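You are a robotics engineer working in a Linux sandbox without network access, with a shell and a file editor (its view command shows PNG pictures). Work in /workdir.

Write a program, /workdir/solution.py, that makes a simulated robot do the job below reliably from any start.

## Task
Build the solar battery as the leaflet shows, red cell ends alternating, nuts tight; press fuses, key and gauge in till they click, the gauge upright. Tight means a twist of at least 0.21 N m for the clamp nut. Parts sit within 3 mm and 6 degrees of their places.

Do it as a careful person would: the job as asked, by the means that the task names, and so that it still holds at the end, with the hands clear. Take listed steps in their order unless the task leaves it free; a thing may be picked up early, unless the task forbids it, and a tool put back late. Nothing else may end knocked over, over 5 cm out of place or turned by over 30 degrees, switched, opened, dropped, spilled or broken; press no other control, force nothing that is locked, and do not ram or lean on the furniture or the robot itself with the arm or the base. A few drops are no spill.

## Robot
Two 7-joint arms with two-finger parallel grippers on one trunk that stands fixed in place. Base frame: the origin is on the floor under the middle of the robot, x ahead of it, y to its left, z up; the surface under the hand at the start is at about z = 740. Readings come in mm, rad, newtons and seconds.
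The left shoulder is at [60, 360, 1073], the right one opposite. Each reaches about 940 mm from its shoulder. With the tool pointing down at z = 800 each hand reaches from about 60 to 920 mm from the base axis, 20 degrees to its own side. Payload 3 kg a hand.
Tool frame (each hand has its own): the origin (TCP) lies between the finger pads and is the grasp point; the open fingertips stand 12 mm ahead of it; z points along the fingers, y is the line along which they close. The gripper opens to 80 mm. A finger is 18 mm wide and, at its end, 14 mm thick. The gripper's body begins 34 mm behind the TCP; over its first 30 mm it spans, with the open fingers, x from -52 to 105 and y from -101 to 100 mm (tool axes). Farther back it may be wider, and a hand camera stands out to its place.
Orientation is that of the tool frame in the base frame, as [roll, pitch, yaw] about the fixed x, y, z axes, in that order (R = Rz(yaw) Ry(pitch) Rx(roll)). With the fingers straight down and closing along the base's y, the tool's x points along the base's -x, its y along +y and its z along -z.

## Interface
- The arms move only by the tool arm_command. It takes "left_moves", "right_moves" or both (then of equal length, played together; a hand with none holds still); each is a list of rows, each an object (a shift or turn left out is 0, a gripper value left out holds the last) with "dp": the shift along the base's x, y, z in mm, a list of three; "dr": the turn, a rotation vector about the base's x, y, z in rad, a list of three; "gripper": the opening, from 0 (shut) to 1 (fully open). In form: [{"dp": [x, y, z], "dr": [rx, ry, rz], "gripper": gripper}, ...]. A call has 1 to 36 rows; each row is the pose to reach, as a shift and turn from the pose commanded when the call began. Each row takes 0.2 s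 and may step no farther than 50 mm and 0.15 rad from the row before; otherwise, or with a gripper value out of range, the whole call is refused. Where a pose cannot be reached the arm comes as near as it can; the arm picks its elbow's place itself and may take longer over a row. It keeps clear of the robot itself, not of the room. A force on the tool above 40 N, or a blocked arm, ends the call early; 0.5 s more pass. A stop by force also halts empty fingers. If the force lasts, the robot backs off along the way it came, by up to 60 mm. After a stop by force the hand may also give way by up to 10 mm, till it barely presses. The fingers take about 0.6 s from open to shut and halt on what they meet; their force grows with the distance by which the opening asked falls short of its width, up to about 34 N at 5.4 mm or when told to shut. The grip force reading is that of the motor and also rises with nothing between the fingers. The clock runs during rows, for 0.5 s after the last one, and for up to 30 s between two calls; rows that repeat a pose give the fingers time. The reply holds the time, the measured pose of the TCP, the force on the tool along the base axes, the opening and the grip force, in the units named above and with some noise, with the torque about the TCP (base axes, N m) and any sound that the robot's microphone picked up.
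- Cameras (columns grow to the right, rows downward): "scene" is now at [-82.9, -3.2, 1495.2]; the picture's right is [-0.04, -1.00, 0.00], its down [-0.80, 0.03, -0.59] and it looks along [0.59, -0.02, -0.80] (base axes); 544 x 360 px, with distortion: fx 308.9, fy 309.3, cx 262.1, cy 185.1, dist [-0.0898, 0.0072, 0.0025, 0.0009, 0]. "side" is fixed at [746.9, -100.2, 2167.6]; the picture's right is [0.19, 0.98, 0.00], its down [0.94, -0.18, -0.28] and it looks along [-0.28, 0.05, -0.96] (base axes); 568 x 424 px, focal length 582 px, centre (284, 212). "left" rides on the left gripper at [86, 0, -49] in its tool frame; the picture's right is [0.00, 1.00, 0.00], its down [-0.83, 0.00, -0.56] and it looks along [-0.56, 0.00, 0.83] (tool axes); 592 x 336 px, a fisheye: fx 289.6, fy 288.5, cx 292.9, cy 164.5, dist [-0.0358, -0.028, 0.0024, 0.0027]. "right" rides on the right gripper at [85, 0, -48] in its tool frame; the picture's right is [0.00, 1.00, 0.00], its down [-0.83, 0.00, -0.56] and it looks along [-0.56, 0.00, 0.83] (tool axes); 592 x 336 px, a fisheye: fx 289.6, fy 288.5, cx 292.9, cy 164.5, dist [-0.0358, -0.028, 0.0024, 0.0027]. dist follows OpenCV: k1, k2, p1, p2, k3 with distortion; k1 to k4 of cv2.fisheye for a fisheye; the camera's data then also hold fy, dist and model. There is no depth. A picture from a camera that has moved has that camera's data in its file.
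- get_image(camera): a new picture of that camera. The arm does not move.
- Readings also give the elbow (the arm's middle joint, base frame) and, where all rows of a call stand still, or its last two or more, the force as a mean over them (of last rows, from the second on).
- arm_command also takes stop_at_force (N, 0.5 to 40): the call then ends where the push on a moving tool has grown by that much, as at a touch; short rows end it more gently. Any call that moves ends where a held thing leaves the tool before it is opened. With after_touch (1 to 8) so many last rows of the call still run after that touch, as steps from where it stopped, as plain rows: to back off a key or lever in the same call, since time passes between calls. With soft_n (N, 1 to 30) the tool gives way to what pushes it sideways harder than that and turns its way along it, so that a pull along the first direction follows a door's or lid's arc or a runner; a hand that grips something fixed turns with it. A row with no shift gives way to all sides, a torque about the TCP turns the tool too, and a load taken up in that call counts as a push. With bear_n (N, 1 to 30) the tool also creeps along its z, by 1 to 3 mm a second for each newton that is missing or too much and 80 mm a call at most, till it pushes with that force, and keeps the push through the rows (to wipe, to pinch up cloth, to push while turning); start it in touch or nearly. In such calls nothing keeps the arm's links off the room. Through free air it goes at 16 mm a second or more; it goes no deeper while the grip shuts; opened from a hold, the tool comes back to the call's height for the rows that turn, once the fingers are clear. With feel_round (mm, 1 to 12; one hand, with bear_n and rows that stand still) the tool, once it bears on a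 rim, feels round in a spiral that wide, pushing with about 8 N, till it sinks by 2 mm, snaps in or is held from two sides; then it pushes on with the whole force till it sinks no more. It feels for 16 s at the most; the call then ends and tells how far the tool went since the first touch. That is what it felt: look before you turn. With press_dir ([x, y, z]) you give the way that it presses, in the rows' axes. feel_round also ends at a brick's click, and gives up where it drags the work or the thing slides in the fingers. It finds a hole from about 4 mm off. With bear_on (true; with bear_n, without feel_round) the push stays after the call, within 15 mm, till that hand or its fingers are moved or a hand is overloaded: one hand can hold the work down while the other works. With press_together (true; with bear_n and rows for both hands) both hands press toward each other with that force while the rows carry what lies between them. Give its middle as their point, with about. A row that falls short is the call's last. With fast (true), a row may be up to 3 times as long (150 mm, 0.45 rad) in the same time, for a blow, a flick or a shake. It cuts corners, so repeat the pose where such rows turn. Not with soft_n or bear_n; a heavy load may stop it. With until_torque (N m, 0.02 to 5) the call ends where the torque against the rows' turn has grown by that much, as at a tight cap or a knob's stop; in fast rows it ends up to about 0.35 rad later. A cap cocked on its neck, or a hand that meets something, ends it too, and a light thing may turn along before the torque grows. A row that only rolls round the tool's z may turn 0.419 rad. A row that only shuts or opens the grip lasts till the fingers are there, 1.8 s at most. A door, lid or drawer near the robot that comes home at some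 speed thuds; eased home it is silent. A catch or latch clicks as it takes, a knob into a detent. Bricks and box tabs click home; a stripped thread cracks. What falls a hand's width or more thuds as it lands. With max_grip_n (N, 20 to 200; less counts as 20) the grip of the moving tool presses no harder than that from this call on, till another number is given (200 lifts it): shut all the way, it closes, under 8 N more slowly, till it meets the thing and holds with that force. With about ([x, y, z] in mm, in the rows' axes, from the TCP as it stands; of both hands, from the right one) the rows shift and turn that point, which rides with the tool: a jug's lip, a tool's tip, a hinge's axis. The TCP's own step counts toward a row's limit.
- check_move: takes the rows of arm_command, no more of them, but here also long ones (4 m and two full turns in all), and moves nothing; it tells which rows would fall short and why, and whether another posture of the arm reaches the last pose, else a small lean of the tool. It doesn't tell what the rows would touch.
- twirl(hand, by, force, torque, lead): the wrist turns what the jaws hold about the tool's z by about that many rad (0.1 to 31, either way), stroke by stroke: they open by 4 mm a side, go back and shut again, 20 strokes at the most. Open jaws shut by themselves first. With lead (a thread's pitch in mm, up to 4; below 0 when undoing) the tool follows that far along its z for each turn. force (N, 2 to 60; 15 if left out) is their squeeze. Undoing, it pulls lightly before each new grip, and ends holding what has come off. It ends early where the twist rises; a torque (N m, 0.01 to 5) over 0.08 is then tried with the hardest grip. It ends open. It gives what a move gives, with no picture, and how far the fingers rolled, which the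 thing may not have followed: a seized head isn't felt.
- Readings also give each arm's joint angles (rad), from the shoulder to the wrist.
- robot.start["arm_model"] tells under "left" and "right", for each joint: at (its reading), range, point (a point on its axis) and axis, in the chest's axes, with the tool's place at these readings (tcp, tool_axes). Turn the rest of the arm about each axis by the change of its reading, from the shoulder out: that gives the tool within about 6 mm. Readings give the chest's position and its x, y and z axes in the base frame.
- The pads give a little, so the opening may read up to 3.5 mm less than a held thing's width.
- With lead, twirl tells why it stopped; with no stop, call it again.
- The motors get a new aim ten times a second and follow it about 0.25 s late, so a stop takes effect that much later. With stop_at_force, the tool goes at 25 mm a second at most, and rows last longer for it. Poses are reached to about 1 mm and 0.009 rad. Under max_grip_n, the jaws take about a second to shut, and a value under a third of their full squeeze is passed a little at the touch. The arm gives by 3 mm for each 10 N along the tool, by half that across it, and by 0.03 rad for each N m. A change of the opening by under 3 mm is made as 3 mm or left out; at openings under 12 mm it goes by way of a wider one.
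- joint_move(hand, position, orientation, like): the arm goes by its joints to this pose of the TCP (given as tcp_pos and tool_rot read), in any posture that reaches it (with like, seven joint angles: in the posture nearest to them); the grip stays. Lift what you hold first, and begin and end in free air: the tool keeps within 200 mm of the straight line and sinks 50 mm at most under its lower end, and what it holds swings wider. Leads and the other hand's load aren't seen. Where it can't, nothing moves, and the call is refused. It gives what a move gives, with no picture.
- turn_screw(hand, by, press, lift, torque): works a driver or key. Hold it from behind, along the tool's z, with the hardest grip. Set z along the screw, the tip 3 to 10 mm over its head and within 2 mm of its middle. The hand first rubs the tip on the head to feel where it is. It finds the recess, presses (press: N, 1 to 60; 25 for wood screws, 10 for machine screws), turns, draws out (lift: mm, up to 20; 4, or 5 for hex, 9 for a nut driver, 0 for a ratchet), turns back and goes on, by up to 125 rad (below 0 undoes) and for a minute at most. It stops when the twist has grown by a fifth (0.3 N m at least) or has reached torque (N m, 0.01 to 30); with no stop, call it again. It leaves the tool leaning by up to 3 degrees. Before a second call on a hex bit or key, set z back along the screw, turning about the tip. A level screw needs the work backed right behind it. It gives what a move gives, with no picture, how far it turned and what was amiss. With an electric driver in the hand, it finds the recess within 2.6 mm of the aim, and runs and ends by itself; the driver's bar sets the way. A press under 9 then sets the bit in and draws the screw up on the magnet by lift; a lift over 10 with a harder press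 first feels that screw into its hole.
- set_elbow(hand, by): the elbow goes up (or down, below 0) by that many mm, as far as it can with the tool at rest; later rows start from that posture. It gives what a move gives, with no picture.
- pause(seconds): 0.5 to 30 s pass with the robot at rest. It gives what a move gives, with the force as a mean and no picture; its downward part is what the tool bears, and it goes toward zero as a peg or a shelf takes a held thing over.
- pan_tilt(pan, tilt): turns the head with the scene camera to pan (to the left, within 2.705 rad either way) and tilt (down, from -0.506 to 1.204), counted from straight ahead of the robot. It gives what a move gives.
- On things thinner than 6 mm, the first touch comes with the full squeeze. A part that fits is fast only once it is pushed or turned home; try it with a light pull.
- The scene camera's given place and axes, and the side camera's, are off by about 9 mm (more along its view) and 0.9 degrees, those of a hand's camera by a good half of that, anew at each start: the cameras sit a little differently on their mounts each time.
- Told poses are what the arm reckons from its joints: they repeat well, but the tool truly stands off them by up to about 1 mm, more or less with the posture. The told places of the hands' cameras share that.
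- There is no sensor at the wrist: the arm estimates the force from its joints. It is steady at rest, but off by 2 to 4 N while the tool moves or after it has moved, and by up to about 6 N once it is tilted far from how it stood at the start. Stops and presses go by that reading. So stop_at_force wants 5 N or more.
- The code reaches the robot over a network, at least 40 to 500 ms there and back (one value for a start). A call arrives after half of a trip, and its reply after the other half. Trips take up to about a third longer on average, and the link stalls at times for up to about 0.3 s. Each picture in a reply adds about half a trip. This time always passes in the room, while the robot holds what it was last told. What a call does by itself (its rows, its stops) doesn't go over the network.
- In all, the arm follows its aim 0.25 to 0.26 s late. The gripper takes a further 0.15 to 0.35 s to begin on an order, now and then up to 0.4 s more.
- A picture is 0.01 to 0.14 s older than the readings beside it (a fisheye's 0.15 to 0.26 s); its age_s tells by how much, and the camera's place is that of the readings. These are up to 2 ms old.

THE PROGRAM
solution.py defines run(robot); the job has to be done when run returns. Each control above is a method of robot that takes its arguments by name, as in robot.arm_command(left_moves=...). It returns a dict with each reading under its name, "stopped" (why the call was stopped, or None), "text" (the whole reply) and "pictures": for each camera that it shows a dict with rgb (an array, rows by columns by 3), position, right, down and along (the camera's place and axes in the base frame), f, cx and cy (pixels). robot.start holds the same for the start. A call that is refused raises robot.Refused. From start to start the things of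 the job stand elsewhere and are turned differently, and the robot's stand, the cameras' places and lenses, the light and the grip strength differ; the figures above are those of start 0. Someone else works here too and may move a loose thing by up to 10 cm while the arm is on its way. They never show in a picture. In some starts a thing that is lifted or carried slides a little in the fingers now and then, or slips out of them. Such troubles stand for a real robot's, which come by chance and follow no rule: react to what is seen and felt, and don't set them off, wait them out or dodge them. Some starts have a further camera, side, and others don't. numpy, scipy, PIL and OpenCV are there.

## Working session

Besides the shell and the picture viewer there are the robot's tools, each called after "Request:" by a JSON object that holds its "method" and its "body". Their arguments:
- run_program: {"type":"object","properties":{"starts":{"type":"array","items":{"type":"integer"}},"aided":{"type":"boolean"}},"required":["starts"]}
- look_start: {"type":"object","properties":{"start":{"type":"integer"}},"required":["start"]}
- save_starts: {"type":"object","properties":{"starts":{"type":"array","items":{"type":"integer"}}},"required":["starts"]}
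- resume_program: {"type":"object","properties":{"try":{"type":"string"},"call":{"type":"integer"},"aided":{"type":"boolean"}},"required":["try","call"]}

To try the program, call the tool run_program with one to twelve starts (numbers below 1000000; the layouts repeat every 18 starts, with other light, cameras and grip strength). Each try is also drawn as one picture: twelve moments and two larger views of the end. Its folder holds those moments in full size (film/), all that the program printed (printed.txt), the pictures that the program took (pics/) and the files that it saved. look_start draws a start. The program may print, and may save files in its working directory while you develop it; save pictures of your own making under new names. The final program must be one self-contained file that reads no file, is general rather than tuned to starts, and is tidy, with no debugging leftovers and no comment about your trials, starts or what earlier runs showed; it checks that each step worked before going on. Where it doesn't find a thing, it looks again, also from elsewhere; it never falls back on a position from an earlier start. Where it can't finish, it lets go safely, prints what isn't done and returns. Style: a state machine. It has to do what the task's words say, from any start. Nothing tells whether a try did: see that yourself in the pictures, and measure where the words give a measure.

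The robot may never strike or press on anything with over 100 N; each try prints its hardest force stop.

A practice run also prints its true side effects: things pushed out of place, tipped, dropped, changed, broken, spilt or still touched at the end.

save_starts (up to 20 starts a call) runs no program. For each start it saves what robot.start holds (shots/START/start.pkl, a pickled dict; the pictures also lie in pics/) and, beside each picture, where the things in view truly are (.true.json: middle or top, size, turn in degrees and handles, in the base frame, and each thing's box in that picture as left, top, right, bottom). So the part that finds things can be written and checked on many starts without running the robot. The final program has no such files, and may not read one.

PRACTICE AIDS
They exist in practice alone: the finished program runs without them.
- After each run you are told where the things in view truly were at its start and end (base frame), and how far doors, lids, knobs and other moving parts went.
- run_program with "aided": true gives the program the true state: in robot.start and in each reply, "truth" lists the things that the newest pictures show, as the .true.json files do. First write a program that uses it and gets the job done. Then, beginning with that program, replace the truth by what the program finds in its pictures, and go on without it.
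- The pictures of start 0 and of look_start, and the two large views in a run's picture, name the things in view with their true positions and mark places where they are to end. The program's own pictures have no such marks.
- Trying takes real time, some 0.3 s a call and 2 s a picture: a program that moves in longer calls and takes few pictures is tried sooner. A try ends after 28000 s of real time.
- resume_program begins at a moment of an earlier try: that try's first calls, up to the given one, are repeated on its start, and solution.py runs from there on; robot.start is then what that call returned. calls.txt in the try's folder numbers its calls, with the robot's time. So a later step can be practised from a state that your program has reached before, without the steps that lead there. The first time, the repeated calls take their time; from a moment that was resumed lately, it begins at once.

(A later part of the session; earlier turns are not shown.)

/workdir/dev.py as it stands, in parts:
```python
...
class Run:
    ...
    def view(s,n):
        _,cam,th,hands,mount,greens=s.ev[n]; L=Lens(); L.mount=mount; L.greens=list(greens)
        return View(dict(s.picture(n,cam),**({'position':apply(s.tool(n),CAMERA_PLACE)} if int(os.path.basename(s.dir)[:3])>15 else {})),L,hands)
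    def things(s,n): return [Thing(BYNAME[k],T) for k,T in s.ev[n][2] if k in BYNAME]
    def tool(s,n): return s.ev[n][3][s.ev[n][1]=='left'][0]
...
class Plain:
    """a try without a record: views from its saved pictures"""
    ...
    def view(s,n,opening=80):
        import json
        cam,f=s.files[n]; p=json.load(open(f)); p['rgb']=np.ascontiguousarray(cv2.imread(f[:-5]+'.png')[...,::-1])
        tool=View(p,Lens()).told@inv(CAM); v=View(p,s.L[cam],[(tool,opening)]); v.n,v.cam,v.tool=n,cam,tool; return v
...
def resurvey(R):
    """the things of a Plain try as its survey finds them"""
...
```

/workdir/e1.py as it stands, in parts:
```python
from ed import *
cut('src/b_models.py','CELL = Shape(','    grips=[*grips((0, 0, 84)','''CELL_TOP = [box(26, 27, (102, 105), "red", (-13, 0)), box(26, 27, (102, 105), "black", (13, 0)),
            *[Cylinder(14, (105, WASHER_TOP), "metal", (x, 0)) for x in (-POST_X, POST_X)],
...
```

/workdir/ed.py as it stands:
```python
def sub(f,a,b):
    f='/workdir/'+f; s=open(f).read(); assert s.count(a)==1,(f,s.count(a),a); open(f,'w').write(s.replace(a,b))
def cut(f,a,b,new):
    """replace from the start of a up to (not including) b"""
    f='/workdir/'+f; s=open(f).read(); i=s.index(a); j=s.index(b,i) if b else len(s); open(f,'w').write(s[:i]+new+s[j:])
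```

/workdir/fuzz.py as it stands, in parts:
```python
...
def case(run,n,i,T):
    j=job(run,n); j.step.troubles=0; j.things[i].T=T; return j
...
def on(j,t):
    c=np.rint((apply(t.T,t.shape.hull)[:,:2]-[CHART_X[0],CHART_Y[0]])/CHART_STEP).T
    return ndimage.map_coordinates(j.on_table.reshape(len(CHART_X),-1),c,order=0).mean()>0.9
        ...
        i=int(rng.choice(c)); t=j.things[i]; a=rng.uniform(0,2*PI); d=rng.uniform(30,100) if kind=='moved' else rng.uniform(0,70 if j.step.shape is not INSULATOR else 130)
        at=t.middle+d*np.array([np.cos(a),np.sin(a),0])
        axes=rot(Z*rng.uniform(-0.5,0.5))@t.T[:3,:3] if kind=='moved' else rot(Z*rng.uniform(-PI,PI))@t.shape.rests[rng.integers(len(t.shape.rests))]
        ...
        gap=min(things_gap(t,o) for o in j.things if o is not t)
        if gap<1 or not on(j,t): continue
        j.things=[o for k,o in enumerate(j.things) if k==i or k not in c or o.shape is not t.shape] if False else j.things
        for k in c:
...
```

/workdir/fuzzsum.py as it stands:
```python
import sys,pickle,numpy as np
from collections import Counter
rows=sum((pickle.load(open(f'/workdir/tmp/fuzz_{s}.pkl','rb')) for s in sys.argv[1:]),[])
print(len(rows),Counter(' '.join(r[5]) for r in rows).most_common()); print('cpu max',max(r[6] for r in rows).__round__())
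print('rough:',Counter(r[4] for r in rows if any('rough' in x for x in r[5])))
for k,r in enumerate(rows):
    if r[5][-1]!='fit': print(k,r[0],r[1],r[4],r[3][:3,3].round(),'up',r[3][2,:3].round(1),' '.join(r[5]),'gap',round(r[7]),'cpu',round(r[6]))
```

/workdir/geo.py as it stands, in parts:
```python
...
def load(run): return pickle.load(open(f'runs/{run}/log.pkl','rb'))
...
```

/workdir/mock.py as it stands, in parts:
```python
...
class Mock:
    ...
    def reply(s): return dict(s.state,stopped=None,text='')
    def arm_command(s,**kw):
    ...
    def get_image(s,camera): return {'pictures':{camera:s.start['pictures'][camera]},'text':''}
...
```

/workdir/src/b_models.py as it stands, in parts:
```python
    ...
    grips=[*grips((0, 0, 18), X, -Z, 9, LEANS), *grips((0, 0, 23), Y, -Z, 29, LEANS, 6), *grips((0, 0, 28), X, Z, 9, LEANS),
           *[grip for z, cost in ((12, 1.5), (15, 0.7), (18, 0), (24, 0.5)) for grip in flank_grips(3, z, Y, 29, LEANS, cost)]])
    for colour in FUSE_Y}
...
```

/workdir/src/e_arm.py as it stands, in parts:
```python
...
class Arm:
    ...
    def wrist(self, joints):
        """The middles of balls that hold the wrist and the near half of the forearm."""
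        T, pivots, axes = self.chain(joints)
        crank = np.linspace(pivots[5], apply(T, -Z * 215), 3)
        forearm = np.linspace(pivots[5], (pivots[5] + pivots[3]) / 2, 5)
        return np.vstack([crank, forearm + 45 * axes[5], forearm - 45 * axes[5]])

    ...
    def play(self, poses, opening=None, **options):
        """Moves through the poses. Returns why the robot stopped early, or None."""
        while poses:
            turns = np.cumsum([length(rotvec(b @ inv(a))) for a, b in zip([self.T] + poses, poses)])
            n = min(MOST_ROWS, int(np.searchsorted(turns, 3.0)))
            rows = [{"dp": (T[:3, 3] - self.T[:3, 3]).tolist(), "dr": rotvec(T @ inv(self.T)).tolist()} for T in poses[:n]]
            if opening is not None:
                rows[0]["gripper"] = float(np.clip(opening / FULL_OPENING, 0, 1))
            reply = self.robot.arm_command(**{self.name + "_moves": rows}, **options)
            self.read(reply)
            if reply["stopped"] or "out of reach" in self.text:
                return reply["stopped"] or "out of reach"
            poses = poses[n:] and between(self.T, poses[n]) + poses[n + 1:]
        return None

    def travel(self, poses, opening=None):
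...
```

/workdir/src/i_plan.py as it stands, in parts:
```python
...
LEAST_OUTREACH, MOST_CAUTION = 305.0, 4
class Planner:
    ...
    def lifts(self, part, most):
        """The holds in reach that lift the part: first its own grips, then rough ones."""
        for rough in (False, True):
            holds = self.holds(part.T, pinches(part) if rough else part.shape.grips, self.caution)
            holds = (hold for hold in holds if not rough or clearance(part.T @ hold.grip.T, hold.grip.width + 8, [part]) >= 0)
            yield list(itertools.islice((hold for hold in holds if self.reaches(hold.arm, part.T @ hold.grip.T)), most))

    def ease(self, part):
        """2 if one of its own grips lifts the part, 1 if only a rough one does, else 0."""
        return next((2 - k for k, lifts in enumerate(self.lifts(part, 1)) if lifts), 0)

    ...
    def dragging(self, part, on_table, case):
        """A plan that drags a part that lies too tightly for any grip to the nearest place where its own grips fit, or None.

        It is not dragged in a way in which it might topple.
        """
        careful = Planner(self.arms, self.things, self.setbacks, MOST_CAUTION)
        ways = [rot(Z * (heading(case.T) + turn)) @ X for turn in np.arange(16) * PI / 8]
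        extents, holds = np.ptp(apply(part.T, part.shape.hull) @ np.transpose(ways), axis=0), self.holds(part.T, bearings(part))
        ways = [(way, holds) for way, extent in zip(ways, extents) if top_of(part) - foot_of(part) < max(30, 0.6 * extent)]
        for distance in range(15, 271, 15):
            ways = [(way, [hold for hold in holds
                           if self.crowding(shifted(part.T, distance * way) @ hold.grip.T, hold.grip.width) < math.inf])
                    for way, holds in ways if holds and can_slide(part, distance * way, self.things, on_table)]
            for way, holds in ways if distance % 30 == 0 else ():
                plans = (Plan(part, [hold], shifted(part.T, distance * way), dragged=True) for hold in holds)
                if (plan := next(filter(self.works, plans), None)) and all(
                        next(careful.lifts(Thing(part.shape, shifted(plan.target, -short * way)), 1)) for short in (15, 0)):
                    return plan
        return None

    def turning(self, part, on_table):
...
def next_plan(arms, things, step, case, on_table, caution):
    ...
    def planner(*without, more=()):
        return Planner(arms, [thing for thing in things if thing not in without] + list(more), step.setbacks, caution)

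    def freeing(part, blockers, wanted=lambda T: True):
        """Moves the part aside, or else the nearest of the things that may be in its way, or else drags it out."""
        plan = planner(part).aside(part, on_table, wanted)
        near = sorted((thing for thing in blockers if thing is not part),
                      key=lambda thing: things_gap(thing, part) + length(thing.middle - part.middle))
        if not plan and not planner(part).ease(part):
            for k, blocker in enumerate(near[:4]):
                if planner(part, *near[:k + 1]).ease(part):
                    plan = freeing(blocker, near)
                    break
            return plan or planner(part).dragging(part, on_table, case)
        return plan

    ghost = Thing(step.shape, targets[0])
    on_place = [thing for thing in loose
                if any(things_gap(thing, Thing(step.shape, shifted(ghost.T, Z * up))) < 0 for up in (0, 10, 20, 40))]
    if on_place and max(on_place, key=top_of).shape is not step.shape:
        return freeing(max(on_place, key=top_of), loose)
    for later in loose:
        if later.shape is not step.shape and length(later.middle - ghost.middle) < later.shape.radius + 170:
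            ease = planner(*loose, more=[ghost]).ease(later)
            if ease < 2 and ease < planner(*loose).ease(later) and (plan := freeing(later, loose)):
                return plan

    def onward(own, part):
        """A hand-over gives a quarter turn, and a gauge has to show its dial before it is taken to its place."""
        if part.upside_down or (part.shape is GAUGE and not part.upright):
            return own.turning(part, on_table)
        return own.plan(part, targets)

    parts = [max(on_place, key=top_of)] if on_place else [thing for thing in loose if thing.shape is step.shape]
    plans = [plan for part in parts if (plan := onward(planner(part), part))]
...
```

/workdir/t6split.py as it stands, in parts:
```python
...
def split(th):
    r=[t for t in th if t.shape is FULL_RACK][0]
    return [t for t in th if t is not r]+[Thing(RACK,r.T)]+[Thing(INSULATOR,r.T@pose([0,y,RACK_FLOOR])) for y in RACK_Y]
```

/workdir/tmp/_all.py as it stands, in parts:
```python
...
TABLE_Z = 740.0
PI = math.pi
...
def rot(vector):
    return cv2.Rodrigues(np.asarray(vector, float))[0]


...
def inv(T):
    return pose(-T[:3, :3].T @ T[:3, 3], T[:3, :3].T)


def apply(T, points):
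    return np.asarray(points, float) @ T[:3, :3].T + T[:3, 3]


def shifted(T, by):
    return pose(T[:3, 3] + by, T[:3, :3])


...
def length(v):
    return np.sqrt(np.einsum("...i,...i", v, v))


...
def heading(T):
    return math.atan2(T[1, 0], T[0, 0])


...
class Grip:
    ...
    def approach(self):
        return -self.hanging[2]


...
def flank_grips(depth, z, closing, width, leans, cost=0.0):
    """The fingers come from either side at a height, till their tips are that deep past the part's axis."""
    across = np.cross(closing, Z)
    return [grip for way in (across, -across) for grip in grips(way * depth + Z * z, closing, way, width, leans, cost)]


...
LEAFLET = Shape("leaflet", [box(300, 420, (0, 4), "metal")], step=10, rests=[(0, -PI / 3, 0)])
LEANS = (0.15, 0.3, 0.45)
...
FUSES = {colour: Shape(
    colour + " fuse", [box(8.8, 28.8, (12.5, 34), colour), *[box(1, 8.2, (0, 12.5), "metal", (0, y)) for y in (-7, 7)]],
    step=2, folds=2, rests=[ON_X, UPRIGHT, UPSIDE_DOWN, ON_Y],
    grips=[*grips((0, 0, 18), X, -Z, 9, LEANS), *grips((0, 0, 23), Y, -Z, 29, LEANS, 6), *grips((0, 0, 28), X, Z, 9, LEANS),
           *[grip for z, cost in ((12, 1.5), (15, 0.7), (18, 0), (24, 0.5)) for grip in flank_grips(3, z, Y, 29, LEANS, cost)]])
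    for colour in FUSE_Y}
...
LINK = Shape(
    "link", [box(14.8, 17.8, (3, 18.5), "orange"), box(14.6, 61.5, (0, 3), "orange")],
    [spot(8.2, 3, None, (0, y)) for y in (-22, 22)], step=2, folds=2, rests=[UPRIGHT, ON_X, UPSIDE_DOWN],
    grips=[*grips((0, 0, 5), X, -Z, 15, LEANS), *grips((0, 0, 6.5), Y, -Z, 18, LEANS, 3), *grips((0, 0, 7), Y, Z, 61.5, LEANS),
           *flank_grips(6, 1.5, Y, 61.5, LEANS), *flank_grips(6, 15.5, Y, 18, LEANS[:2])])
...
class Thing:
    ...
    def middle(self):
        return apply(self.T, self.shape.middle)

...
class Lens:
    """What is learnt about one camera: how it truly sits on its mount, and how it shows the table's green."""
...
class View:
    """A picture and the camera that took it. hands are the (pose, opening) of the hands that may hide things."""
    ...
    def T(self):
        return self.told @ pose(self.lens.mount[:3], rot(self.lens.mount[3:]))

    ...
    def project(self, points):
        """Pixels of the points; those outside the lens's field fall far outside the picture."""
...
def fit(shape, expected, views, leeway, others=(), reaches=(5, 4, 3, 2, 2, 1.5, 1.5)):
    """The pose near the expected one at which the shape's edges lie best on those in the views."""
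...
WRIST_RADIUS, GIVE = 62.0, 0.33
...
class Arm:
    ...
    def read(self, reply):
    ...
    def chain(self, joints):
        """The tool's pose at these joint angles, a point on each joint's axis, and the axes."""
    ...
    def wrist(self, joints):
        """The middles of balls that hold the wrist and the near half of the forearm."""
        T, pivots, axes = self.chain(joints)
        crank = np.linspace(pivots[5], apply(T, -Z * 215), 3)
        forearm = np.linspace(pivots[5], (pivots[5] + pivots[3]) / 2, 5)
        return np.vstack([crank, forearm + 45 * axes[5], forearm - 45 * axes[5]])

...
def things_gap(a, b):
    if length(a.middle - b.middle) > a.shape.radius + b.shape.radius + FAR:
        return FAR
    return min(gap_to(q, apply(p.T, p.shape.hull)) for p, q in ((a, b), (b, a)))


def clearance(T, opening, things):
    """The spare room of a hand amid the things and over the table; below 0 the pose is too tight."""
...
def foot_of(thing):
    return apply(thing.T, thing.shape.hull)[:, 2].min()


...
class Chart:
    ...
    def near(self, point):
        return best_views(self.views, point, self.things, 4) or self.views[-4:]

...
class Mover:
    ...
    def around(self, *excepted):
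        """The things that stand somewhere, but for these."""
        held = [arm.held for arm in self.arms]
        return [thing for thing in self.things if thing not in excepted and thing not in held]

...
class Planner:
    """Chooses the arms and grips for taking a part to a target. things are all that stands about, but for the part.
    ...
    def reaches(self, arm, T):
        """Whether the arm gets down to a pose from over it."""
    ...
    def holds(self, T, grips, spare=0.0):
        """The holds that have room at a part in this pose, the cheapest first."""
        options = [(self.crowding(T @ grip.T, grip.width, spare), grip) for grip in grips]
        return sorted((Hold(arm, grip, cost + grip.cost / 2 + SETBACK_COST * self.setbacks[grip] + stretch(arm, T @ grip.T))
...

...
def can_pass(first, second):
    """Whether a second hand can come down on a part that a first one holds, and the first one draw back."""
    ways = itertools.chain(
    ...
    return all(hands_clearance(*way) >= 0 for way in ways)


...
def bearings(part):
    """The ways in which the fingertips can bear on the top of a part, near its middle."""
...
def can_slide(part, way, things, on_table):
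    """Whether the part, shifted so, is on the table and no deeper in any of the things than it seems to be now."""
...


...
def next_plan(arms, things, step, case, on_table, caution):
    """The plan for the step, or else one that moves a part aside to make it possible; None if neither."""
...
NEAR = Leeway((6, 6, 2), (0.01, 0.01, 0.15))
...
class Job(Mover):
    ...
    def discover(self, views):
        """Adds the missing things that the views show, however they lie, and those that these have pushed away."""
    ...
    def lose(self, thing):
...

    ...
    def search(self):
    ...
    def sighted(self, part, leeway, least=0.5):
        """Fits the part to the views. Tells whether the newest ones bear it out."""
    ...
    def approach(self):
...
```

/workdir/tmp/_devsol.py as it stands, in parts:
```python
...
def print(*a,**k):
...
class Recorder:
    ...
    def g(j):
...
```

View /workdir/tmp/a.png

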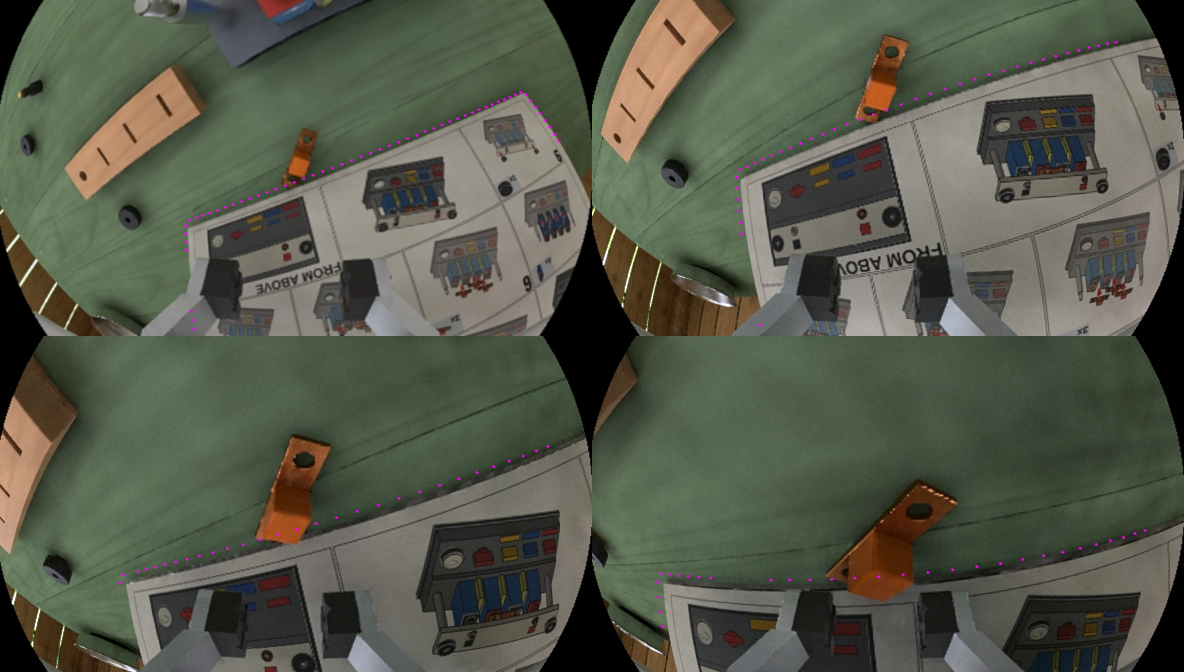

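```bash
cd /workdir && export OMP_NUM_THREADS=1 OPENBLAS_NUM_THREADS=1 && cat > t62.py <<'E'
from mksnap import *
R=Plain('035_start125'); j=resurvey(R); start=pickle.load(open('shots/125/start.pkl','rb'))
class Rb: pass
Rb.start=start; arms=[Arm(Rb,'right'),Arm(Rb,'left')]
links=sorted((t for t in j.things if t.shape is LINK),key=lambda t:-length(t.middle[:2]-[632,-211]))
j.things=[t for t in j.things if t.shape is not LINK]+links
for s in j.steps[:14]:
    s.part=next(t for t in j.things if t.shape is s.shape and not t.fitted); s.part.T=j.case.T@s.place; s.part.fitted=True
j.step=j.steps[14]; t=links[-1]
for ns,close,c in (((509,511,513),(516,518,521),0),((528,530,532),(537,539),2),((545,547,550),(555,557),4),((563,565,567),(573,575,578),4),((584,586,588),(590,592,596),4)):
    j.lose(t); j.discover([R.view(n) for n in ns]); t=next(t for t in j.things if t.shape is LINK and not t.fitted)
    t.T=shifted(t.T,Z*max(0,TABLE_Z-foot_of(t)))
    print(ns,t.T[:3,3].round(1),'up',t.T[:3,2].round(2),'yaw',round(np.degrees(heading(t.T))),round(t.quality,2))
    p=next_plan(arms,j.things,j.step,j.case,j.on_table,c); g=p.holds[0].grip; T=t.T@g.T
    print('   plan',p.holds[0].arm.name,g.rough,p.dragged,round(g.width),T[:3,3].round(),T[:3,2].round(2),'room',round(clearance(T,g.width+5,j.around(t)),1),'self',round(clearance(T,g.width+5,[t]),1))
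    j.views=[]
    for n in close:
        j.views.append(R.view(n,g.width+12)); ok=j.sighted(t,NEAR); print('   ',n,ok,t.T[:3,3].round(1),t.T[:3,2].round(2),round(np.degrees(heading(t.T))),'tool',R.view(n).tool[:3,3].round())
E
python3 t62.py
```

```text
(509, 511, 513) [ 661.5 -133.2  740. ] up [0. 0. 1.] yaw 23 0.81
   plan left True False 23 [ 661. -133.  765.] [ 0.17 -0.1  -0.98] room 4.7 self 1.5
    516 True [ 661.8 -132.3  739.2] [ 0. -0.  1.] 24 tool [ 660. -132.  875.]
    518 True [ 662.  -132.   739.2] [ 0. -0.  1.] 23 tool [ 662. -132.  804.]
    521 True [ 662.  -132.   739.1] [ 0. -0.  1.] 23 tool [ 664. -133.  771.]
(528, 530, 532) [ 661.8 -126.6  740. ] up [-0.  0.  1.] yaw 41 0.8
   plan left True False 20 [ 661. -126.  760.] [ 0.17 -0.1  -0.98] room 2.9 self 1.5
    537 True [ 661.9 -126.1  739.7] [ 0. -0.  1.] 42 tool [ 661. -126.  870.]
    539 True [ 662.1 -125.9  739.5] [ 0. -0.  1.] 41 tool [ 662. -126.  800.]
(545, 547, 550) [ 662.  -126.9  740.1] up [-0.01 -0.01  1.  ] yaw 42 0.84
   plan left True False 22 [ 665. -128.  765.] [ 0.19 -0.05 -0.98] room 6.6 self 1.5
    555 True [ 662.1 -125.7  738.9] [-0.   -0.01  1.  ] 43 tool [ 664. -127.  874.]
    557 True [ 661.8 -125.7  739.5] [-0.   -0.01  1.  ] 43 tool [ 666. -127.  804.]
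(563, 565, 567) [ 661.6 -126.7  740.2] up [ 0.01 -0.01  1.  ] yaw 43 0.89
   plan left True False 22 [ 665. -128.  765.] [ 0.19 -0.05 -0.98] room 6.6 self 1.5
    573 True [ 662.  -126.1  738.9] [ 0.01 -0.01  1.  ] 43 tool [ 665. -128.  874.]
    575 True [ 661.9 -126.2  739. ] [ 0.01 -0.01  1.  ] 43 tool [ 665. -126.  804.]
    578 True [ 661.8 -126.1  739.1] [ 0.01 -0.01  1.  ] 43 tool [ 666. -128.  772.]
(584, 586, 588) [ 656.9 -130.2  740. ] up [ 0. -0.  1.] yaw 63 0.83
   plan right True False 21 [ 653. -130.  764.] [ 0.  0. -1.] room 4.1 self 1.5
    590 True [ 657.3 -130.4  739. ] [ 0. -0.  1.] 63 tool [ 653. -130.  872.]
    592 True [ 657.1 -130.2  739.5] [ 0. -0.  1.] 63 tool [ 653. -130.  803.]
    596 True [ 657.1 -130.1  739.6] [ 0. -0.  1.] 63 tool [ 654. -130.  762.]
```

```bash
cd /workdir && python3 - <<'E'
import glob,os,json
d='runs/035_start125'
calls=[l.split() for l in open(d+'/calls.txt')]
g=[int(c[0]) for c in calls if len(c)>3 and c[3]=='get_image']
p=sorted(int(os.path.basename(f).split('_')[0]) for f in glob.glob(d+'/pics/*t.json') if not os.path.basename(f).startswith('000'))
print(len(g),len(p),g[-1],p[-1]); m=dict(zip(p,g)); print({k:m[k] for k in (509,513,516,518,521,528,537,539,545,555,557,563,575,578,584) if k in m})
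a=m[518]
print(' | '.join(' '.join(c[:2]+c[3:]) for c in calls if c[0].isdigit() and a-1<=int(c[0])<=a+9))
print(open(glob.glob(d+'/pics/521_*.json')[0]).read()[:600].replace('\n','').replace(' ',''))
E
```

```text
255 255 714 775
{509: 459, 513: 463, 516: 466, 518: 468, 521: 471, 528: 477, 537: 486, 539: 488, 545: 494, 555: 503, 557: 505, 563: 511, 575: 522, 578: 525, 584: 531}
467 889.3 arm_command | 468 889.5 get_image | 469 891.1 arm_command | 470 893.4 arm_command | 471 893.7 get_image | 472 896.0 arm_command | 473 898.4 arm_command | 474 901.1 arm_command | 475 905.8 arm_command | 476 910.2 arm_command | 477 910.5 get_image
{"position":[582.4,-86.3,801.0],"right":[0.4954,0.8686,0.0022],"down":[0.6027,-0.3455,0.7193],"along":[0.6255,-0.355,-0.6947],"f":289.6,"cx":292.9,"cy":164.5,"fy":288.5,"dist":[-0.0358,-0.028,0.0024,0.0027],"model":"fisheye","age_s":0.238}
```

```bash
cd /workdir && cat > solution.py <<'E'
import numpy as np
def run(robot):
    def show(tag, r):
        print(tag, r["left_tcp_pos"], r["left_tool_rot"], r["left_contact_force"], r["left_torque"], r["left_grip_width"], r["left_joint angles"], r.get("stopped"),
              [l for l in r["text"].split("\n") if not l.startswith(("left_", "right_", "time", "chest", "head"))][:4])
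    show("start", robot.start)
    print(robot.start["arm_model"]["left"]["range"] if "arm_model" in robot.start else "")
    show("pause", robot.pause(seconds=1))
    robot.get_image(camera="scene"); robot.get_image(camera="side")
    show("up", robot.arm_command(left_moves=[{"dp": [0, 0, 20]}] * 3))
E
```

```text
(no output)
```

Request:
{"method": "resume_program", "body": {"try": "035_start125", "call": 470}}

```text
start 125: the program ran to its end; ended at 898 s after 4 calls; force stops 0; side effects: none; picture: runs/037_start125/film.png
truly, at the start (base frame, mm): battery cell middle [566.0, 475.0, 798.0], turned 120.0 degrees; battery cell middle [501.0, 214.0, 798.0], turned 93.0 degrees; battery cell middle [655.0, 265.0, 798.0], turned -125.0 degrees; battery cell middle [529.0, 406.0, 798.0], turned -172.0 degrees; insulating plate middle [358.0, 291.0, 782.0], turned -68.0 degrees; copper link middle [324.0, -292.0, 749.0], turned 98.0 degrees; insulating plate middle [375.0, 249.0, 782.0], turned -68.0 degrees; copper link middle [623.0, 51.0, 749.0], turned -131.0 degrees; insulating plate middle [393.0, 207.0, 782.0], turned -68.0 degrees; copper link middle [632.0, -211.0, 749.0], turned 98.0 degrees; red terminal middle [281.0, -158.0, 761.0], turned -139.0 degrees; black terminal middle [409.0, -364.0, 761.0], turned -15.0 degrees; pressure plate middle [305.0, 8.0, 746.0], turned -84.0 degrees; clamp nut middle [450.0, -448.0, 748.0], turned -8.0 degrees; clamp nut middle [627.0, -338.0, 748.0], turned 158.0 degrees; red fuse middle [318.0, -393.0, 744.0], turned -119.0 degrees
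truly, at the end (base frame, mm): battery cell middle [520.0, -22.0, 806.0], turned -90.0 degrees; battery cell middle [520.0, -67.0, 806.0], turned 90.0 degrees; battery cell middle [520.0, 66.0, 806.0], turned -90.0 degrees; battery cell middle [521.0, 22.0, 806.0], turned 90.0 degrees; insulating plate middle [520.0, 0.0, 785.0], turned -90.0 degrees; copper link middle [505.0, 0.0, 865.0], turned 90.0 degrees; insulating plate middle [521.0, 44.0, 785.0], turned -90.0 degrees; copper link middle [536.0, 44.0, 865.0], turned -90.0 degrees; insulating plate middle [520.0, -44.0, 785.0], turned -90.0 degrees; copper link middle [662.0, -133.0, 749.0], turned 113.0 degrees; red terminal middle [281.0, -158.0, 761.0], turned -139.0 degrees; black terminal middle [409.0, -364.0, 761.0], turned -15.0 degrees; pressure plate middle [305.0, 8.0, 746.0], turned -84.0 degrees; clamp nut middle [450.0, -448.0, 748.0], turned -8.0 degrees; clamp nut middle [627.0, -338.0, 748.0], turned 158.0 degrees; red fuse middle [440.0, 97.0, 777.0], turned 90.0 degrees
start [664.0, -133.1, 770.8] [3.138, 0.206, 2.621] [-2.5, -0.7, -0.2] [0.22, -0.52, 0.2] 40.5 [0.525, 1.073, 0.223, 1.257, -0.365, 0.648, 0.367] None ["left joints allow a turn about the tool's z of: [4.189, -2.094]", 'the left forearm leant on something, up to 30 N']
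[[-2.86234, 2.86234], [-1.72788, 1.72788], [-2.86234, 2.86234], [0.10472, 3.03687], [-2.86234, 2.86234], [-0.57596, 3.12414], [-3.64774, 2.07694]]
pause [664.1, -133.2, 770.9] [3.138, 0.206, 2.621] [-2.6, -0.6, -0.3] [0.21, -0.51, 0.19] 40.5 [0.525, 1.072, 0.223, 1.257, -0.365, 0.648, 0.368] None ['the left forearm leant on something, up to 27 N']
up [661.6, -132.5, 784.5] [3.136, 0.197, 2.62] [-3.3, -0.5, -0.3] [0.09, -0.31, 0.01] 40.5 [0.522, 1.037, 0.229, 1.281, -0.361, 0.667, 0.365] None ["left joints allow a turn about the tool's z of: [4.189, -2.094]", 'the left forearm leant on something, up to 25 N']
```

```bash
cd /workdir && cp old/solution_run034.py solution.py; ls runs/036*/pics
```

```text
ls: cannot access 'runs/036*/pics': No such file or directory
```

```bash
cd /workdir; ls runs/037*/pics; python3 - <<'E'
import pickle,glob,re,numpy as np
for f in sorted(glob.glob('runs/0[12]*/rec.pkl')):
    d=pickle.load(open(f,'rb')); hits=[]
    for k,(name,kw,r) in enumerate(d['log']):
        for l in r.get('text','').split('\n'):
            if re.search('lean|struck|rammed|knock|bump|touched',l): hits.append((k+d['n0'],l[:70]))
    if hits: print(f[5:-8],len(hits),hits[0],max(int(re.findall(r'(\d+) N',h[1])[0]) for h in hits if ' N' in h[1]) if any(' N' in h[1] for h in hits) else '')
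E
python3 - <<'E'
import cv2,glob,numpy as np
a=cv2.imread(glob.glob('/workdir/runs/037*/pics/*scene.png')[-1]); b=cv2.imread(sorted(glob.glob('/workdir/runs/037*/pics/*side.png'))[-1])
a=cv2.resize(a[40:240,170:400],None,fx=2.6,fy=2.6,interpolation=cv2.INTER_CUBIC); b=cv2.resize(b[110:310,200:430],None,fx=2.6,fy=2.6,interpolation=cv2.INTER_CUBIC)
cv2.imwrite('/workdir/tmp/a.png',np.hstack([a,b]))
E
```

```text
523_scene.json
523_scene.png
524_side.json
524_side.png
```

View /workdir/tmp/a.png

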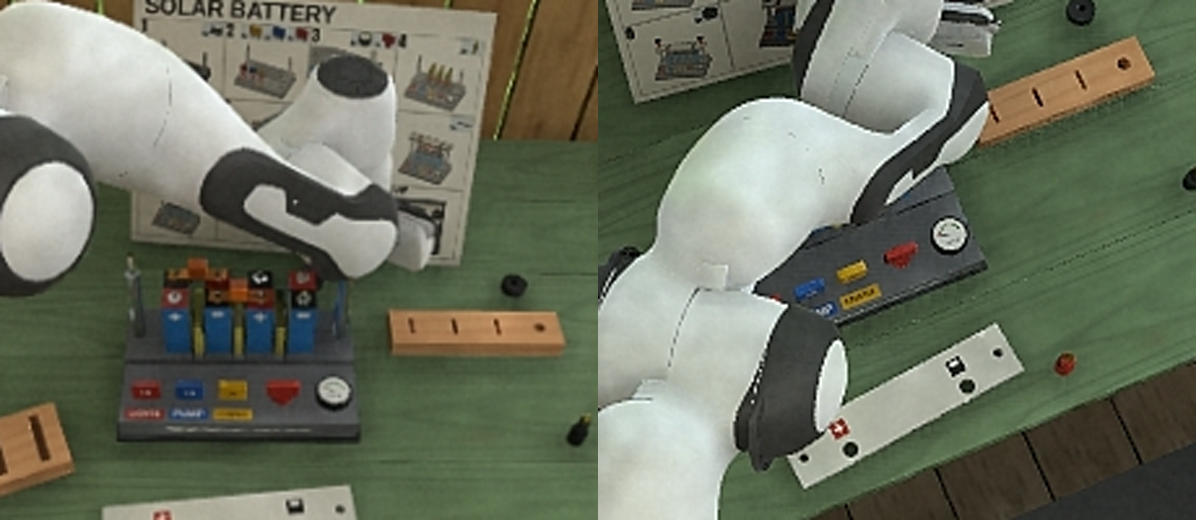

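```bash
cd /workdir && export OMP_NUM_THREADS=1 OPENBLAS_NUM_THREADS=1 && cat > t63.py <<'E'
from dev import *
import json
start=pickle.load(open('shots/125/start.pkl','rb'))
class Rb: pass
Rb.start=start; arms=[Arm(Rb,'right'),Arm(Rb,'left')]; a=arms[1]
q=np.array([0.525,1.073,0.223,1.257,-0.365,0.648,0.367]); T,p,ax=a.chain(q); print(T[:3,3].round(),'wrist',p[5].round(),'elbow',p[3].round(),'p4',p[4].round(),'ax5',ax[5].round(2),'ax4',ax[4].round(2))
d=np.array([520,-110,902])-p[5]; print('rod top: along axis',(d@ax[5]).round(),'along forearm',(d@ax[4]).round(),'across',(d@np.cross(ax[4],ax[5])).round(),'model gap',(length(a.wrist(q)-[520,-110,902]).min()-WRIST_RADIUS).round())
for b in arms:
    T,p,ax=b.chain(b.joints); print(b.name,'ax5',ax[5].round(2),'ax4',ax[4].round(2),'p5',p[5].round(),'off forearm axis',np.cross(p[5]-p[4],ax[4]).round())
ims=[]
for f,qs,k in ((glob.glob('runs/037*/pics/*scene.json')[-1],[(a,q)],0),(glob.glob('runs/037*/pics/*side.json')[-1],[(a,q)],1),('shots/125/pics/000_side.json',[(b,b.joints) for b in arms],2)):
    pic=json.load(open(f)); pic['rgb']=np.ascontiguousarray(cv2.imread(f[:-5]+'.png')[...,::-1]); v=View(pic,Lens()); im=cv2.resize(pic['rgb'][...,::-1],None,fx=2,fy=2,interpolation=cv2.INTER_CUBIC); U=[]
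    for b,qq in qs:
        for c in b.wrist(qq):
            u=v.project(c[None])[0]*2; U.append(u); cv2.circle(im,tuple(int(x) for x in u),int(2*pic['f']*WRIST_RADIUS/length(c-v.eye)),(0,0,255),1)
    ims.append(cv2.getRectSubPix(im,(380 if k<2 else 640,360),tuple(map(float,np.mean(U,0)))))
cv2.imwrite('tmp/a.png',np.hstack(ims))
E
python3 t63.py
```

```text
[ 664. -133.  770.] wrist [573. -45. 956.] elbow [ 324.  186. 1153.] p4 [573. -45. 956.] ax5 [0.77 0.64 0.08] ax4 [-0.51  0.54  0.67]
rod top: along axis -86.0 along forearm -44.0 across 25.0 model gap 3.0
right ax5 [-0.62  0.79  0.  ] ax4 [ 0.73  0.58 -0.36] p5 [ 492.  -32. 1300.] off forearm axis [-0.  0.  0.]
left ax5 [-0.19  0.98  0.  ] ax4 [-0.89 -0.17  0.42] p5 [ 357.  428. 1304.] off forearm axis [ 0. -0.  0.]
```

View /workdir/tmp/a.png

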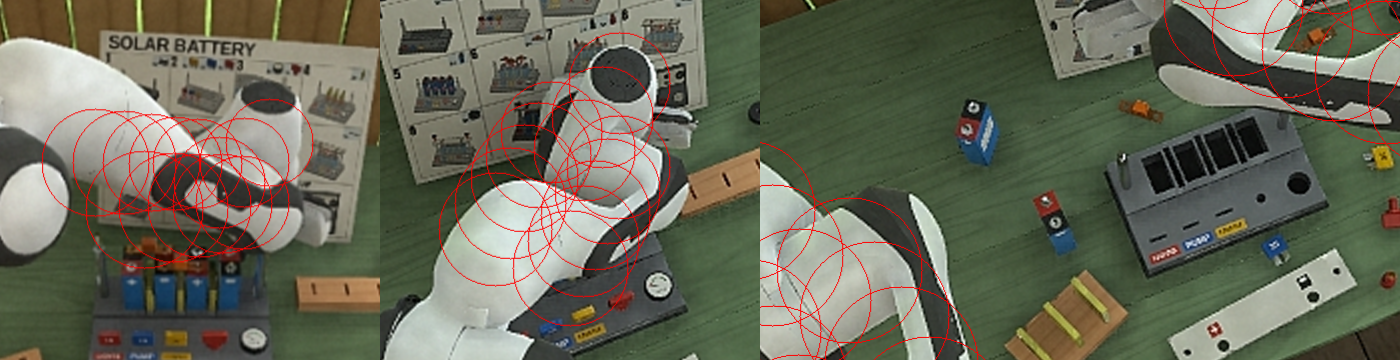

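```bash
cd /workdir && export OMP_NUM_THREADS=1 OPENBLAS_NUM_THREADS=1 && python3 - <<'E'
from ed import *
sub('src/e_arm.py','''        """The middles of balls that hold the wrist and the near half of the forearm."""''','''        """The middles of balls that hold the wrist and the near half of the forearm, which bulges toward the other arm."""''')
sub('src/e_arm.py','''        return np.vstack([crank, forearm + 45 * axes[5], forearm - 45 * axes[5]])''','''        return np.vstack([crank, *(forearm - self.side * offset * axes[5] for offset in (-35, 35, 85))])''')
E
python3 t63.py | tail -3 | head -1
```

```text
rod top: along axis -86.0 along forearm -44.0 across 25.0 model gap -12.0
```

View /workdir/tmp/a.png

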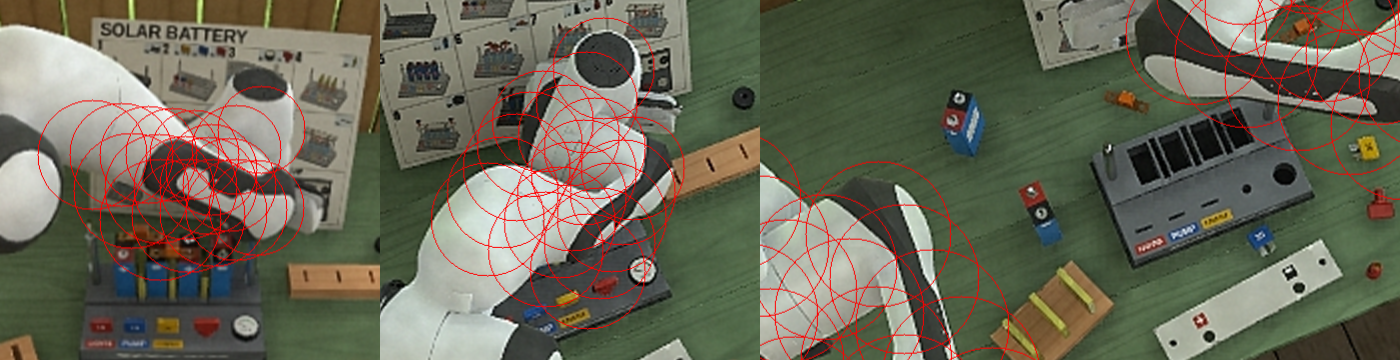

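```bash
cd /workdir && export OMP_NUM_THREADS=1 OPENBLAS_NUM_THREADS=1 && python3 - <<'E'
from ed import *
sub('src/e_arm.py','''        return np.vstack([crank, *(forearm - self.side * offset * axes[5] for offset in (-35, 35, 85))])''','''        return np.vstack([crank, forearm + 45 * axes[5], forearm - 45 * axes[5], forearm[:3] - 85 * self.side * axes[5]])''')
sub('src/e_arm.py','''                return reply["stopped"] or "out of reach"
''','''                return reply["stopped"] or "out of reach"
            if "leant on" in self.text and rows[-1]["dp"][2] < -1:
                return "it leant on something"
''')
E
cat > t64.py <<'E'
from fuzz import *
F=FUSES['red']
for depth in (3,-2,-5):
  for z in (14,17,21,24):
    new=flank_grips(depth,z,X,9,LEANS)
    tak=[g for g in F.grips if g.approach[2]<-0.9]
    ok=[(a,b) for a in new for b in tak if can_pass(a,b)]
    lay=[(a,b) for a in new for b in F.grips if abs(b.approach[0])>0.9 and can_pass(a,b)]
    print(depth,z,len(ok),sorted({(round(b.width),round(a.cost+b.cost,1)) for a,b in ok})[:3],len(lay))
E
python3 t64.py
```

```text
3 14 76 [(29, np.float64(7.8)), (29, np.float64(8.7)), (29, np.float64(9.6))] 0
3 17 0 [] 0
3 21 0 [] 0
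3 24 0 [] 0
-2 14 16 [(9, 5.4), (29, np.float64(9.6))] 0
-2 17 0 [] 0
-2 21 0 [] 0
-2 24 0 [] 0
-5 14 34 [(9, 3.6), (9, 4.5), (9, 5.4)] 0
-5 17 10 [(9, np.float64(4.5)), (9, np.float64(5.4))] 0
-5 21 0 [] 0
-5 24 0 [] 0
```

```bash
cd /workdir && export OMP_NUM_THREADS=1 OPENBLAS_NUM_THREADS=1 && python3 - <<'E'
from ed import *
sub('src/b_models.py','''           *[grip for z, cost in ((12, 1.5), (15, 0.7), (18, 0), (24, 0.5))''','''           *flank_grips(3, 14, X, 9, LEANS), *flank_grips(-5, 14, X, 9, LEANS, 3),
           *[grip for z, cost in ((12, 1.5), (15, 0.7), (18, 0), (24, 0.5))''')
E
(timeout 575 python3 fuzz.py 2 480 fallen > tmp/f1.txt 2>&1 & timeout 575 python3 fuzz.py 3 480 fallen > tmp/f2.txt 2>&1; wait); cat tmp/f1.txt tmp/f2.txt | tail -n 3; python3 fuzzsum.py 2 3
```

```text
435 [('fit', 268), ('own fit', 87), ('own own fit', 32), ('rough fit', 29), ('*own fit', 6), ('rough own fit', 5), ('rough own own fit', 3), ('own own own fit', 3), ('drag own fit', 1), ('drag fit', 1)]
cpu max 52
rough: Counter({'nut': 7, 'link': 7, 'cell': 6, 'yellow fuse': 6, 'blue fuse': 3, 'key': 3, 'red terminal': 1, 'red fuse': 1, 'black terminal': 1, 'gauge': 1, 'insulating plate': 1})
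```

```bash
cd /workdir && export OMP_NUM_THREADS=1 OPENBLAS_NUM_THREADS=1 && python3 - <<'E'
from ed import *
sub('fuzz.py',"        if gap<1 or not on(j,t): continue\n","        if gap<1 or not on(j,t) or (gap>8 and 'tight' in sys.argv): continue\n")
sub('fuzz.py',"        at=t.middle+d*","        at=(j.case.middle+np.array([rng.uniform(-130,130),rng.uniform(-170,170),0]) if 'case' in sys.argv else t.middle)+d*")
E
(timeout 570 python3 fuzz.py 4 470 moved tight > tmp/f1.txt 2>&1 & timeout 570 python3 fuzz.py 5 470 fallen tight case > tmp/f2.txt 2>&1; wait); cat tmp/f1.txt tmp/f2.txt | tail -n 3; python3 fuzzsum.py 4; python3 fuzzsum.py 5
```

```text
172 [('fit', 108), ('rough fit', 37), ('own fit', 16), ('*own fit', 3), ('NONE', 3), ('*own rough fit', 2), ('drag fit', 1), ('drag own fit', 1), ('*own rough own own own own own LOOP', 1)]
cpu max 59
rough: Counter({'blue fuse': 15, 'key': 9, 'red fuse': 6, 'yellow fuse': 5, 'link': 2, 'nut': 1, 'pressure plate': 1, 'cell': 1})
87 023_start66 440 link [672. -31. 740.] up [-0. -0.  1.] NONE gap 2 cpu 27
122 023_start69 511 link [583. -60. 740.] up [0. 0. 1.] NONE gap 6 cpu 35
144 023_start74 170 yellow fuse [652. -17. 744.] up [-1. -0.  0.] NONE gap 1 cpu 13
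171 023_start72 508 cell [568. 156. 769.] up [0.8 0.5 0.2] *own rough own own own own own LOOP gap 8 cpu 59
71 [('rough fit', 25), ('fit', 23), ('own fit', 7), ('rough own fit', 3), ('own own fit', 2), ('NONE', 2), ('*own rough own fit', 2), ('*own own fit', 1), ('*own rough fit', 1), ('*own *own *own *own *own *own *own LOOP', 1), ('*own own own fit', 1), ('own own own fit', 1), ('rough own own fit', 1), ('drag fit', 1)]
cpu max 38
rough: Counter({'nut': 7, 'key': 5, 'blue fuse': 4, 'red fuse': 4, 'red terminal': 2, 'link': 2, 'cell': 2, 'yellow fuse': 2, 'pressure plate': 1, 'black terminal': 1, 'gauge': 1, 'insulating plate': 1})
10 025_start79 610 nut [579. -77. 757.] up [ 0.  0. -1.] NONE gap 4 cpu 14
22 018_start63 80 blue fuse [499. 147. 744.] up [-1.  0.  0.] *own *own *own *own *own *own *own LOOP gap 8 cpu 31
51 023_start70 327 insulating plate [747. -28. 744.] up [0. 1. 0.] NONE gap 2 cpu 38
```

```bash
cd /workdir && export OMP_NUM_THREADS=1 OPENBLAS_NUM_THREADS=1 && cat > t65.py <<'E'
from fuzz import *
def get(seed,k):
    r=pickle.load(open(f'tmp/fuzz_{seed}.pkl','rb'))[k]; j=case(*r[:4]); t=j.things[r[2]]
    for o in j.things:
        if o.shape is t.shape and o is not t: o.fitted=True
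    return j,t
if __name__=='__main__':
  for a in sys.argv[1:]:
    j,t=get(*map(int,a.split(':'))); others=[o for o in j.things if o is not t]; pl=Planner(j.arms,others,j.step.setbacks)
    leaf=next(o for o in others if o.shape is LEAFLET)
    print(a,t.shape.name,'in case frame',apply(inv(j.case.T),t.middle).round(),'yaw',round(np.degrees(heading(t.T))),'leaflet foot x',apply(inv(j.case.T)@leaf.T,[-150,0,4]).round(),[(o.shape.name,round(things_gap(t,o))) for o in others if things_gap(t,o)<20])
    b=bearings(t); h=pl.holds(t.T,b); print('   bearings',len(b),'room',len(h)//2,'reach',sum(pl.reaches(x.arm,t.T@x.grip.T) for x in h[:40]),'best room',round(max(clearance(t.T@g.T,13,others) for g in b),1),
      'slide',[k for k in range(16) if can_slide(t,30*rot(Z*(heading(j.case.T)+k*PI/8))@X,others,j.on_table)])
    if 'loop' in a or a=='5:22': chain(j,lambda p:print('    ',p.part.shape.name,p.part.middle.round(),'->',p.target[:3,3].round()))
E
(python3 t65.py 4:87 4:122 4:144 > tmp/f1.txt 2>&1 & python3 t65.py 5:10 5:51 5:22 > tmp/f2.txt 2>&1; wait); cat tmp/f1.txt tmp/f2.txt
```

```text
4:87 link in case frame [52. 19. 10.] yaw -5 leaflet foot x [188. -25.   3.] [('case', 2), ('cell', 17), ('cell', 16), ('insulating plate', 18), ('insulating plate', 14)]
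   bearings 112 room 0 reach 0 best room -4.8 slide [0, 1, 2, 3, 4, 12, 13, 14, 15]
4:122 link in case frame [64. -9.  9.] yaw 158 leaflet foot x [166. -86.   2.] [('case', 6), ('insulating plate', 18)]
   bearings 112 room 0 reach 0 best room -4.4 slide [0, 1, 2, 3, 4, 12, 13, 14, 15]
4:144 yellow fuse in case frame [99. 37.  4.] yaw -47 leaflet foot x [ 148. -129.    2.] [('leaflet', 1)]
   bearings 784 room 3 reach 4 best room 4.0 slide [5, 6, 7, 8, 9, 10, 11, 12]
5:10 nut in case frame [ 59. -75.   8.] yaw -85 leaflet foot x [171.  47.   2.] [('case', 4), ('cell', 18)]
   bearings 1008 room 2 reach 3 best room 7.2 slide [0, 1, 2, 3, 4, 12, 13, 14, 15]
5:51 insulating plate in case frame [  73. -115.    4.] yaw -7 leaflet foot x [160.  79.   2.] [('case', 2)]
   bearings 1008 room 340 reach 25 best room 13.0 slide [0, 1, 2, 3, 14, 15]
5:22 blue fuse in case frame [ -4. 151.   5.] yaw 14 leaflet foot x [184.   5.   2.] [('case', 8), ('cell', 15)]
   bearings 784 room 0 reach 0 best room -6.1 slide [0, 1, 7, 8]
     cell [524. 212. 799.] -> [560. 260. 740.]
     cell [560. 260. 799.] -> [560. 260. 740.]
     cell [560. 260. 799.] -> [560. 260. 740.]
     cell [560. 260. 799.] -> [560. 260. 740.]
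     cell [560. 260. 799.] -> [560. 260. 740.]
     cell [560. 260. 799.] -> [560. 260. 740.]
     cell [560. 260. 799.] -> [560. 260. 740.]
```

```bash
cd /workdir && export OMP_NUM_THREADS=1 OPENBLAS_NUM_THREADS=1 && python3 - <<'E'
from ed import *
sub('src/i_plan.py','''        """A plan that drags a part that lies too tightly for any grip to the nearest place where its own grips fit, or None.

        It is not dragged in a way in which it might topple.
        """
        careful = Planner(self.arms, self.things, self.setbacks, MOST_CAUTION)
''','''        """A plan that drags a part that lies too tightly for any grip to the nearest place where its own grips fit.

        If there is no such place, it is dragged to a roomier one, or the plan is None. No way is taken in which it might topple.
        """
        def room(T):
            return min(things_gap(Thing(part.shape, T), thing) for thing in self.things)

        careful, possible = Planner(self.arms, self.things, self.setbacks, MOST_CAUTION), []
''')
sub('src/i_plan.py','''                if (plan := next(filter(self.works, plans), None)) and all(
                        next(careful.lifts(Thing(part.shape, shifted(plan.target, -short * way)), 1)) for short in (15, 0)):
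                    return plan
        return None
''','''                for plan in itertools.islice(filter(self.works, plans), 1):
                    if all(next(careful.lifts(Thing(part.shape, shifted(plan.target, -short * way)), 1)) for short in (15, 0)):
                        return plan
                    possible.append(plan)
        roomier = (plan for plan in possible if room(plan.target) > room(part.T) + 5)
        return max(roomier, key=lambda plan: room(plan.target), default=None)
''')
sub('src/i_plan.py','''                if planner(part, *near[:k + 1]).ease(part):
                    plan = freeing(blocker, near)
                    break
''','''                if planner(part, *near[:k + 1]).ease(part):
                    plan = freeing(blocker, near, lambda T: planner(part, *near[:k + 1], more=[Thing(blocker.shape, T)]).ease(part))
                    break
''')
sub('src/i_plan.py','''            ease = planner(*loose, more=[ghost]).ease(later)
            if ease < 2 and ease < planner(*loose).ease(later) and (plan := freeing(later, loose)):
                return plan
''','''            afterwards = planner(*loose, more=[ghost])
            if (ease := afterwards.ease(later)) < 2 and ease < planner(*loose).ease(later):
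                if plan := freeing(later, loose, lambda T: afterwards.ease(Thing(later.shape, T)) > ease):
                    return plan
''')
E
cat > t66.py <<'E'
from t65 import *
for a in sys.argv[1:]:
    j,t=get(*map(int,a.split(':'))); t0=time.process_time(); s=[]
    print(a,t.shape.name,chain(j,lambda p:s.append(p.target[:2,3].round().astype(int).tolist())),s,round(time.process_time()-t0),flush=True)
E
(timeout 560 python3 t66.py 4:87 4:122 4:144 4:171 > tmp/f1.txt 2>&1 & timeout 560 python3 t66.py 5:10 5:51 5:22 > tmp/f2.txt 2>&1; wait); cat tmp/f1.txt tmp/f2.txt
```

```text
4:87 link ['NONE'] [] 27
4:122 link ['NONE'] [] 33
4:144 yellow fuse ['drag', 'rough', 'fit'] [[640, -45], [586, 310], [489, -45]] 10
4:171 cell ['*own', 'rough', 'own', 'own', 'own', 'own', 'own', 'LOOP'] [[340, -220], [617, 270], [617, 270], [617, 270], [617, 270], [617, 270], [617, 270]] 59
5:10 nut ['drag', 'rough', 'own', 'fit'] [[600, -98], [460, -260], [466, -266], [520, -111]] 14
5:51 insulating plate ['drag', 'drag', 'fit'] [[777, -28], [777, -58], [670, 94]] 52
5:22 blue fuse ['*own', 'rough', 'fit'] [[580, 260], [525, 389], [440, 52]] 11
```

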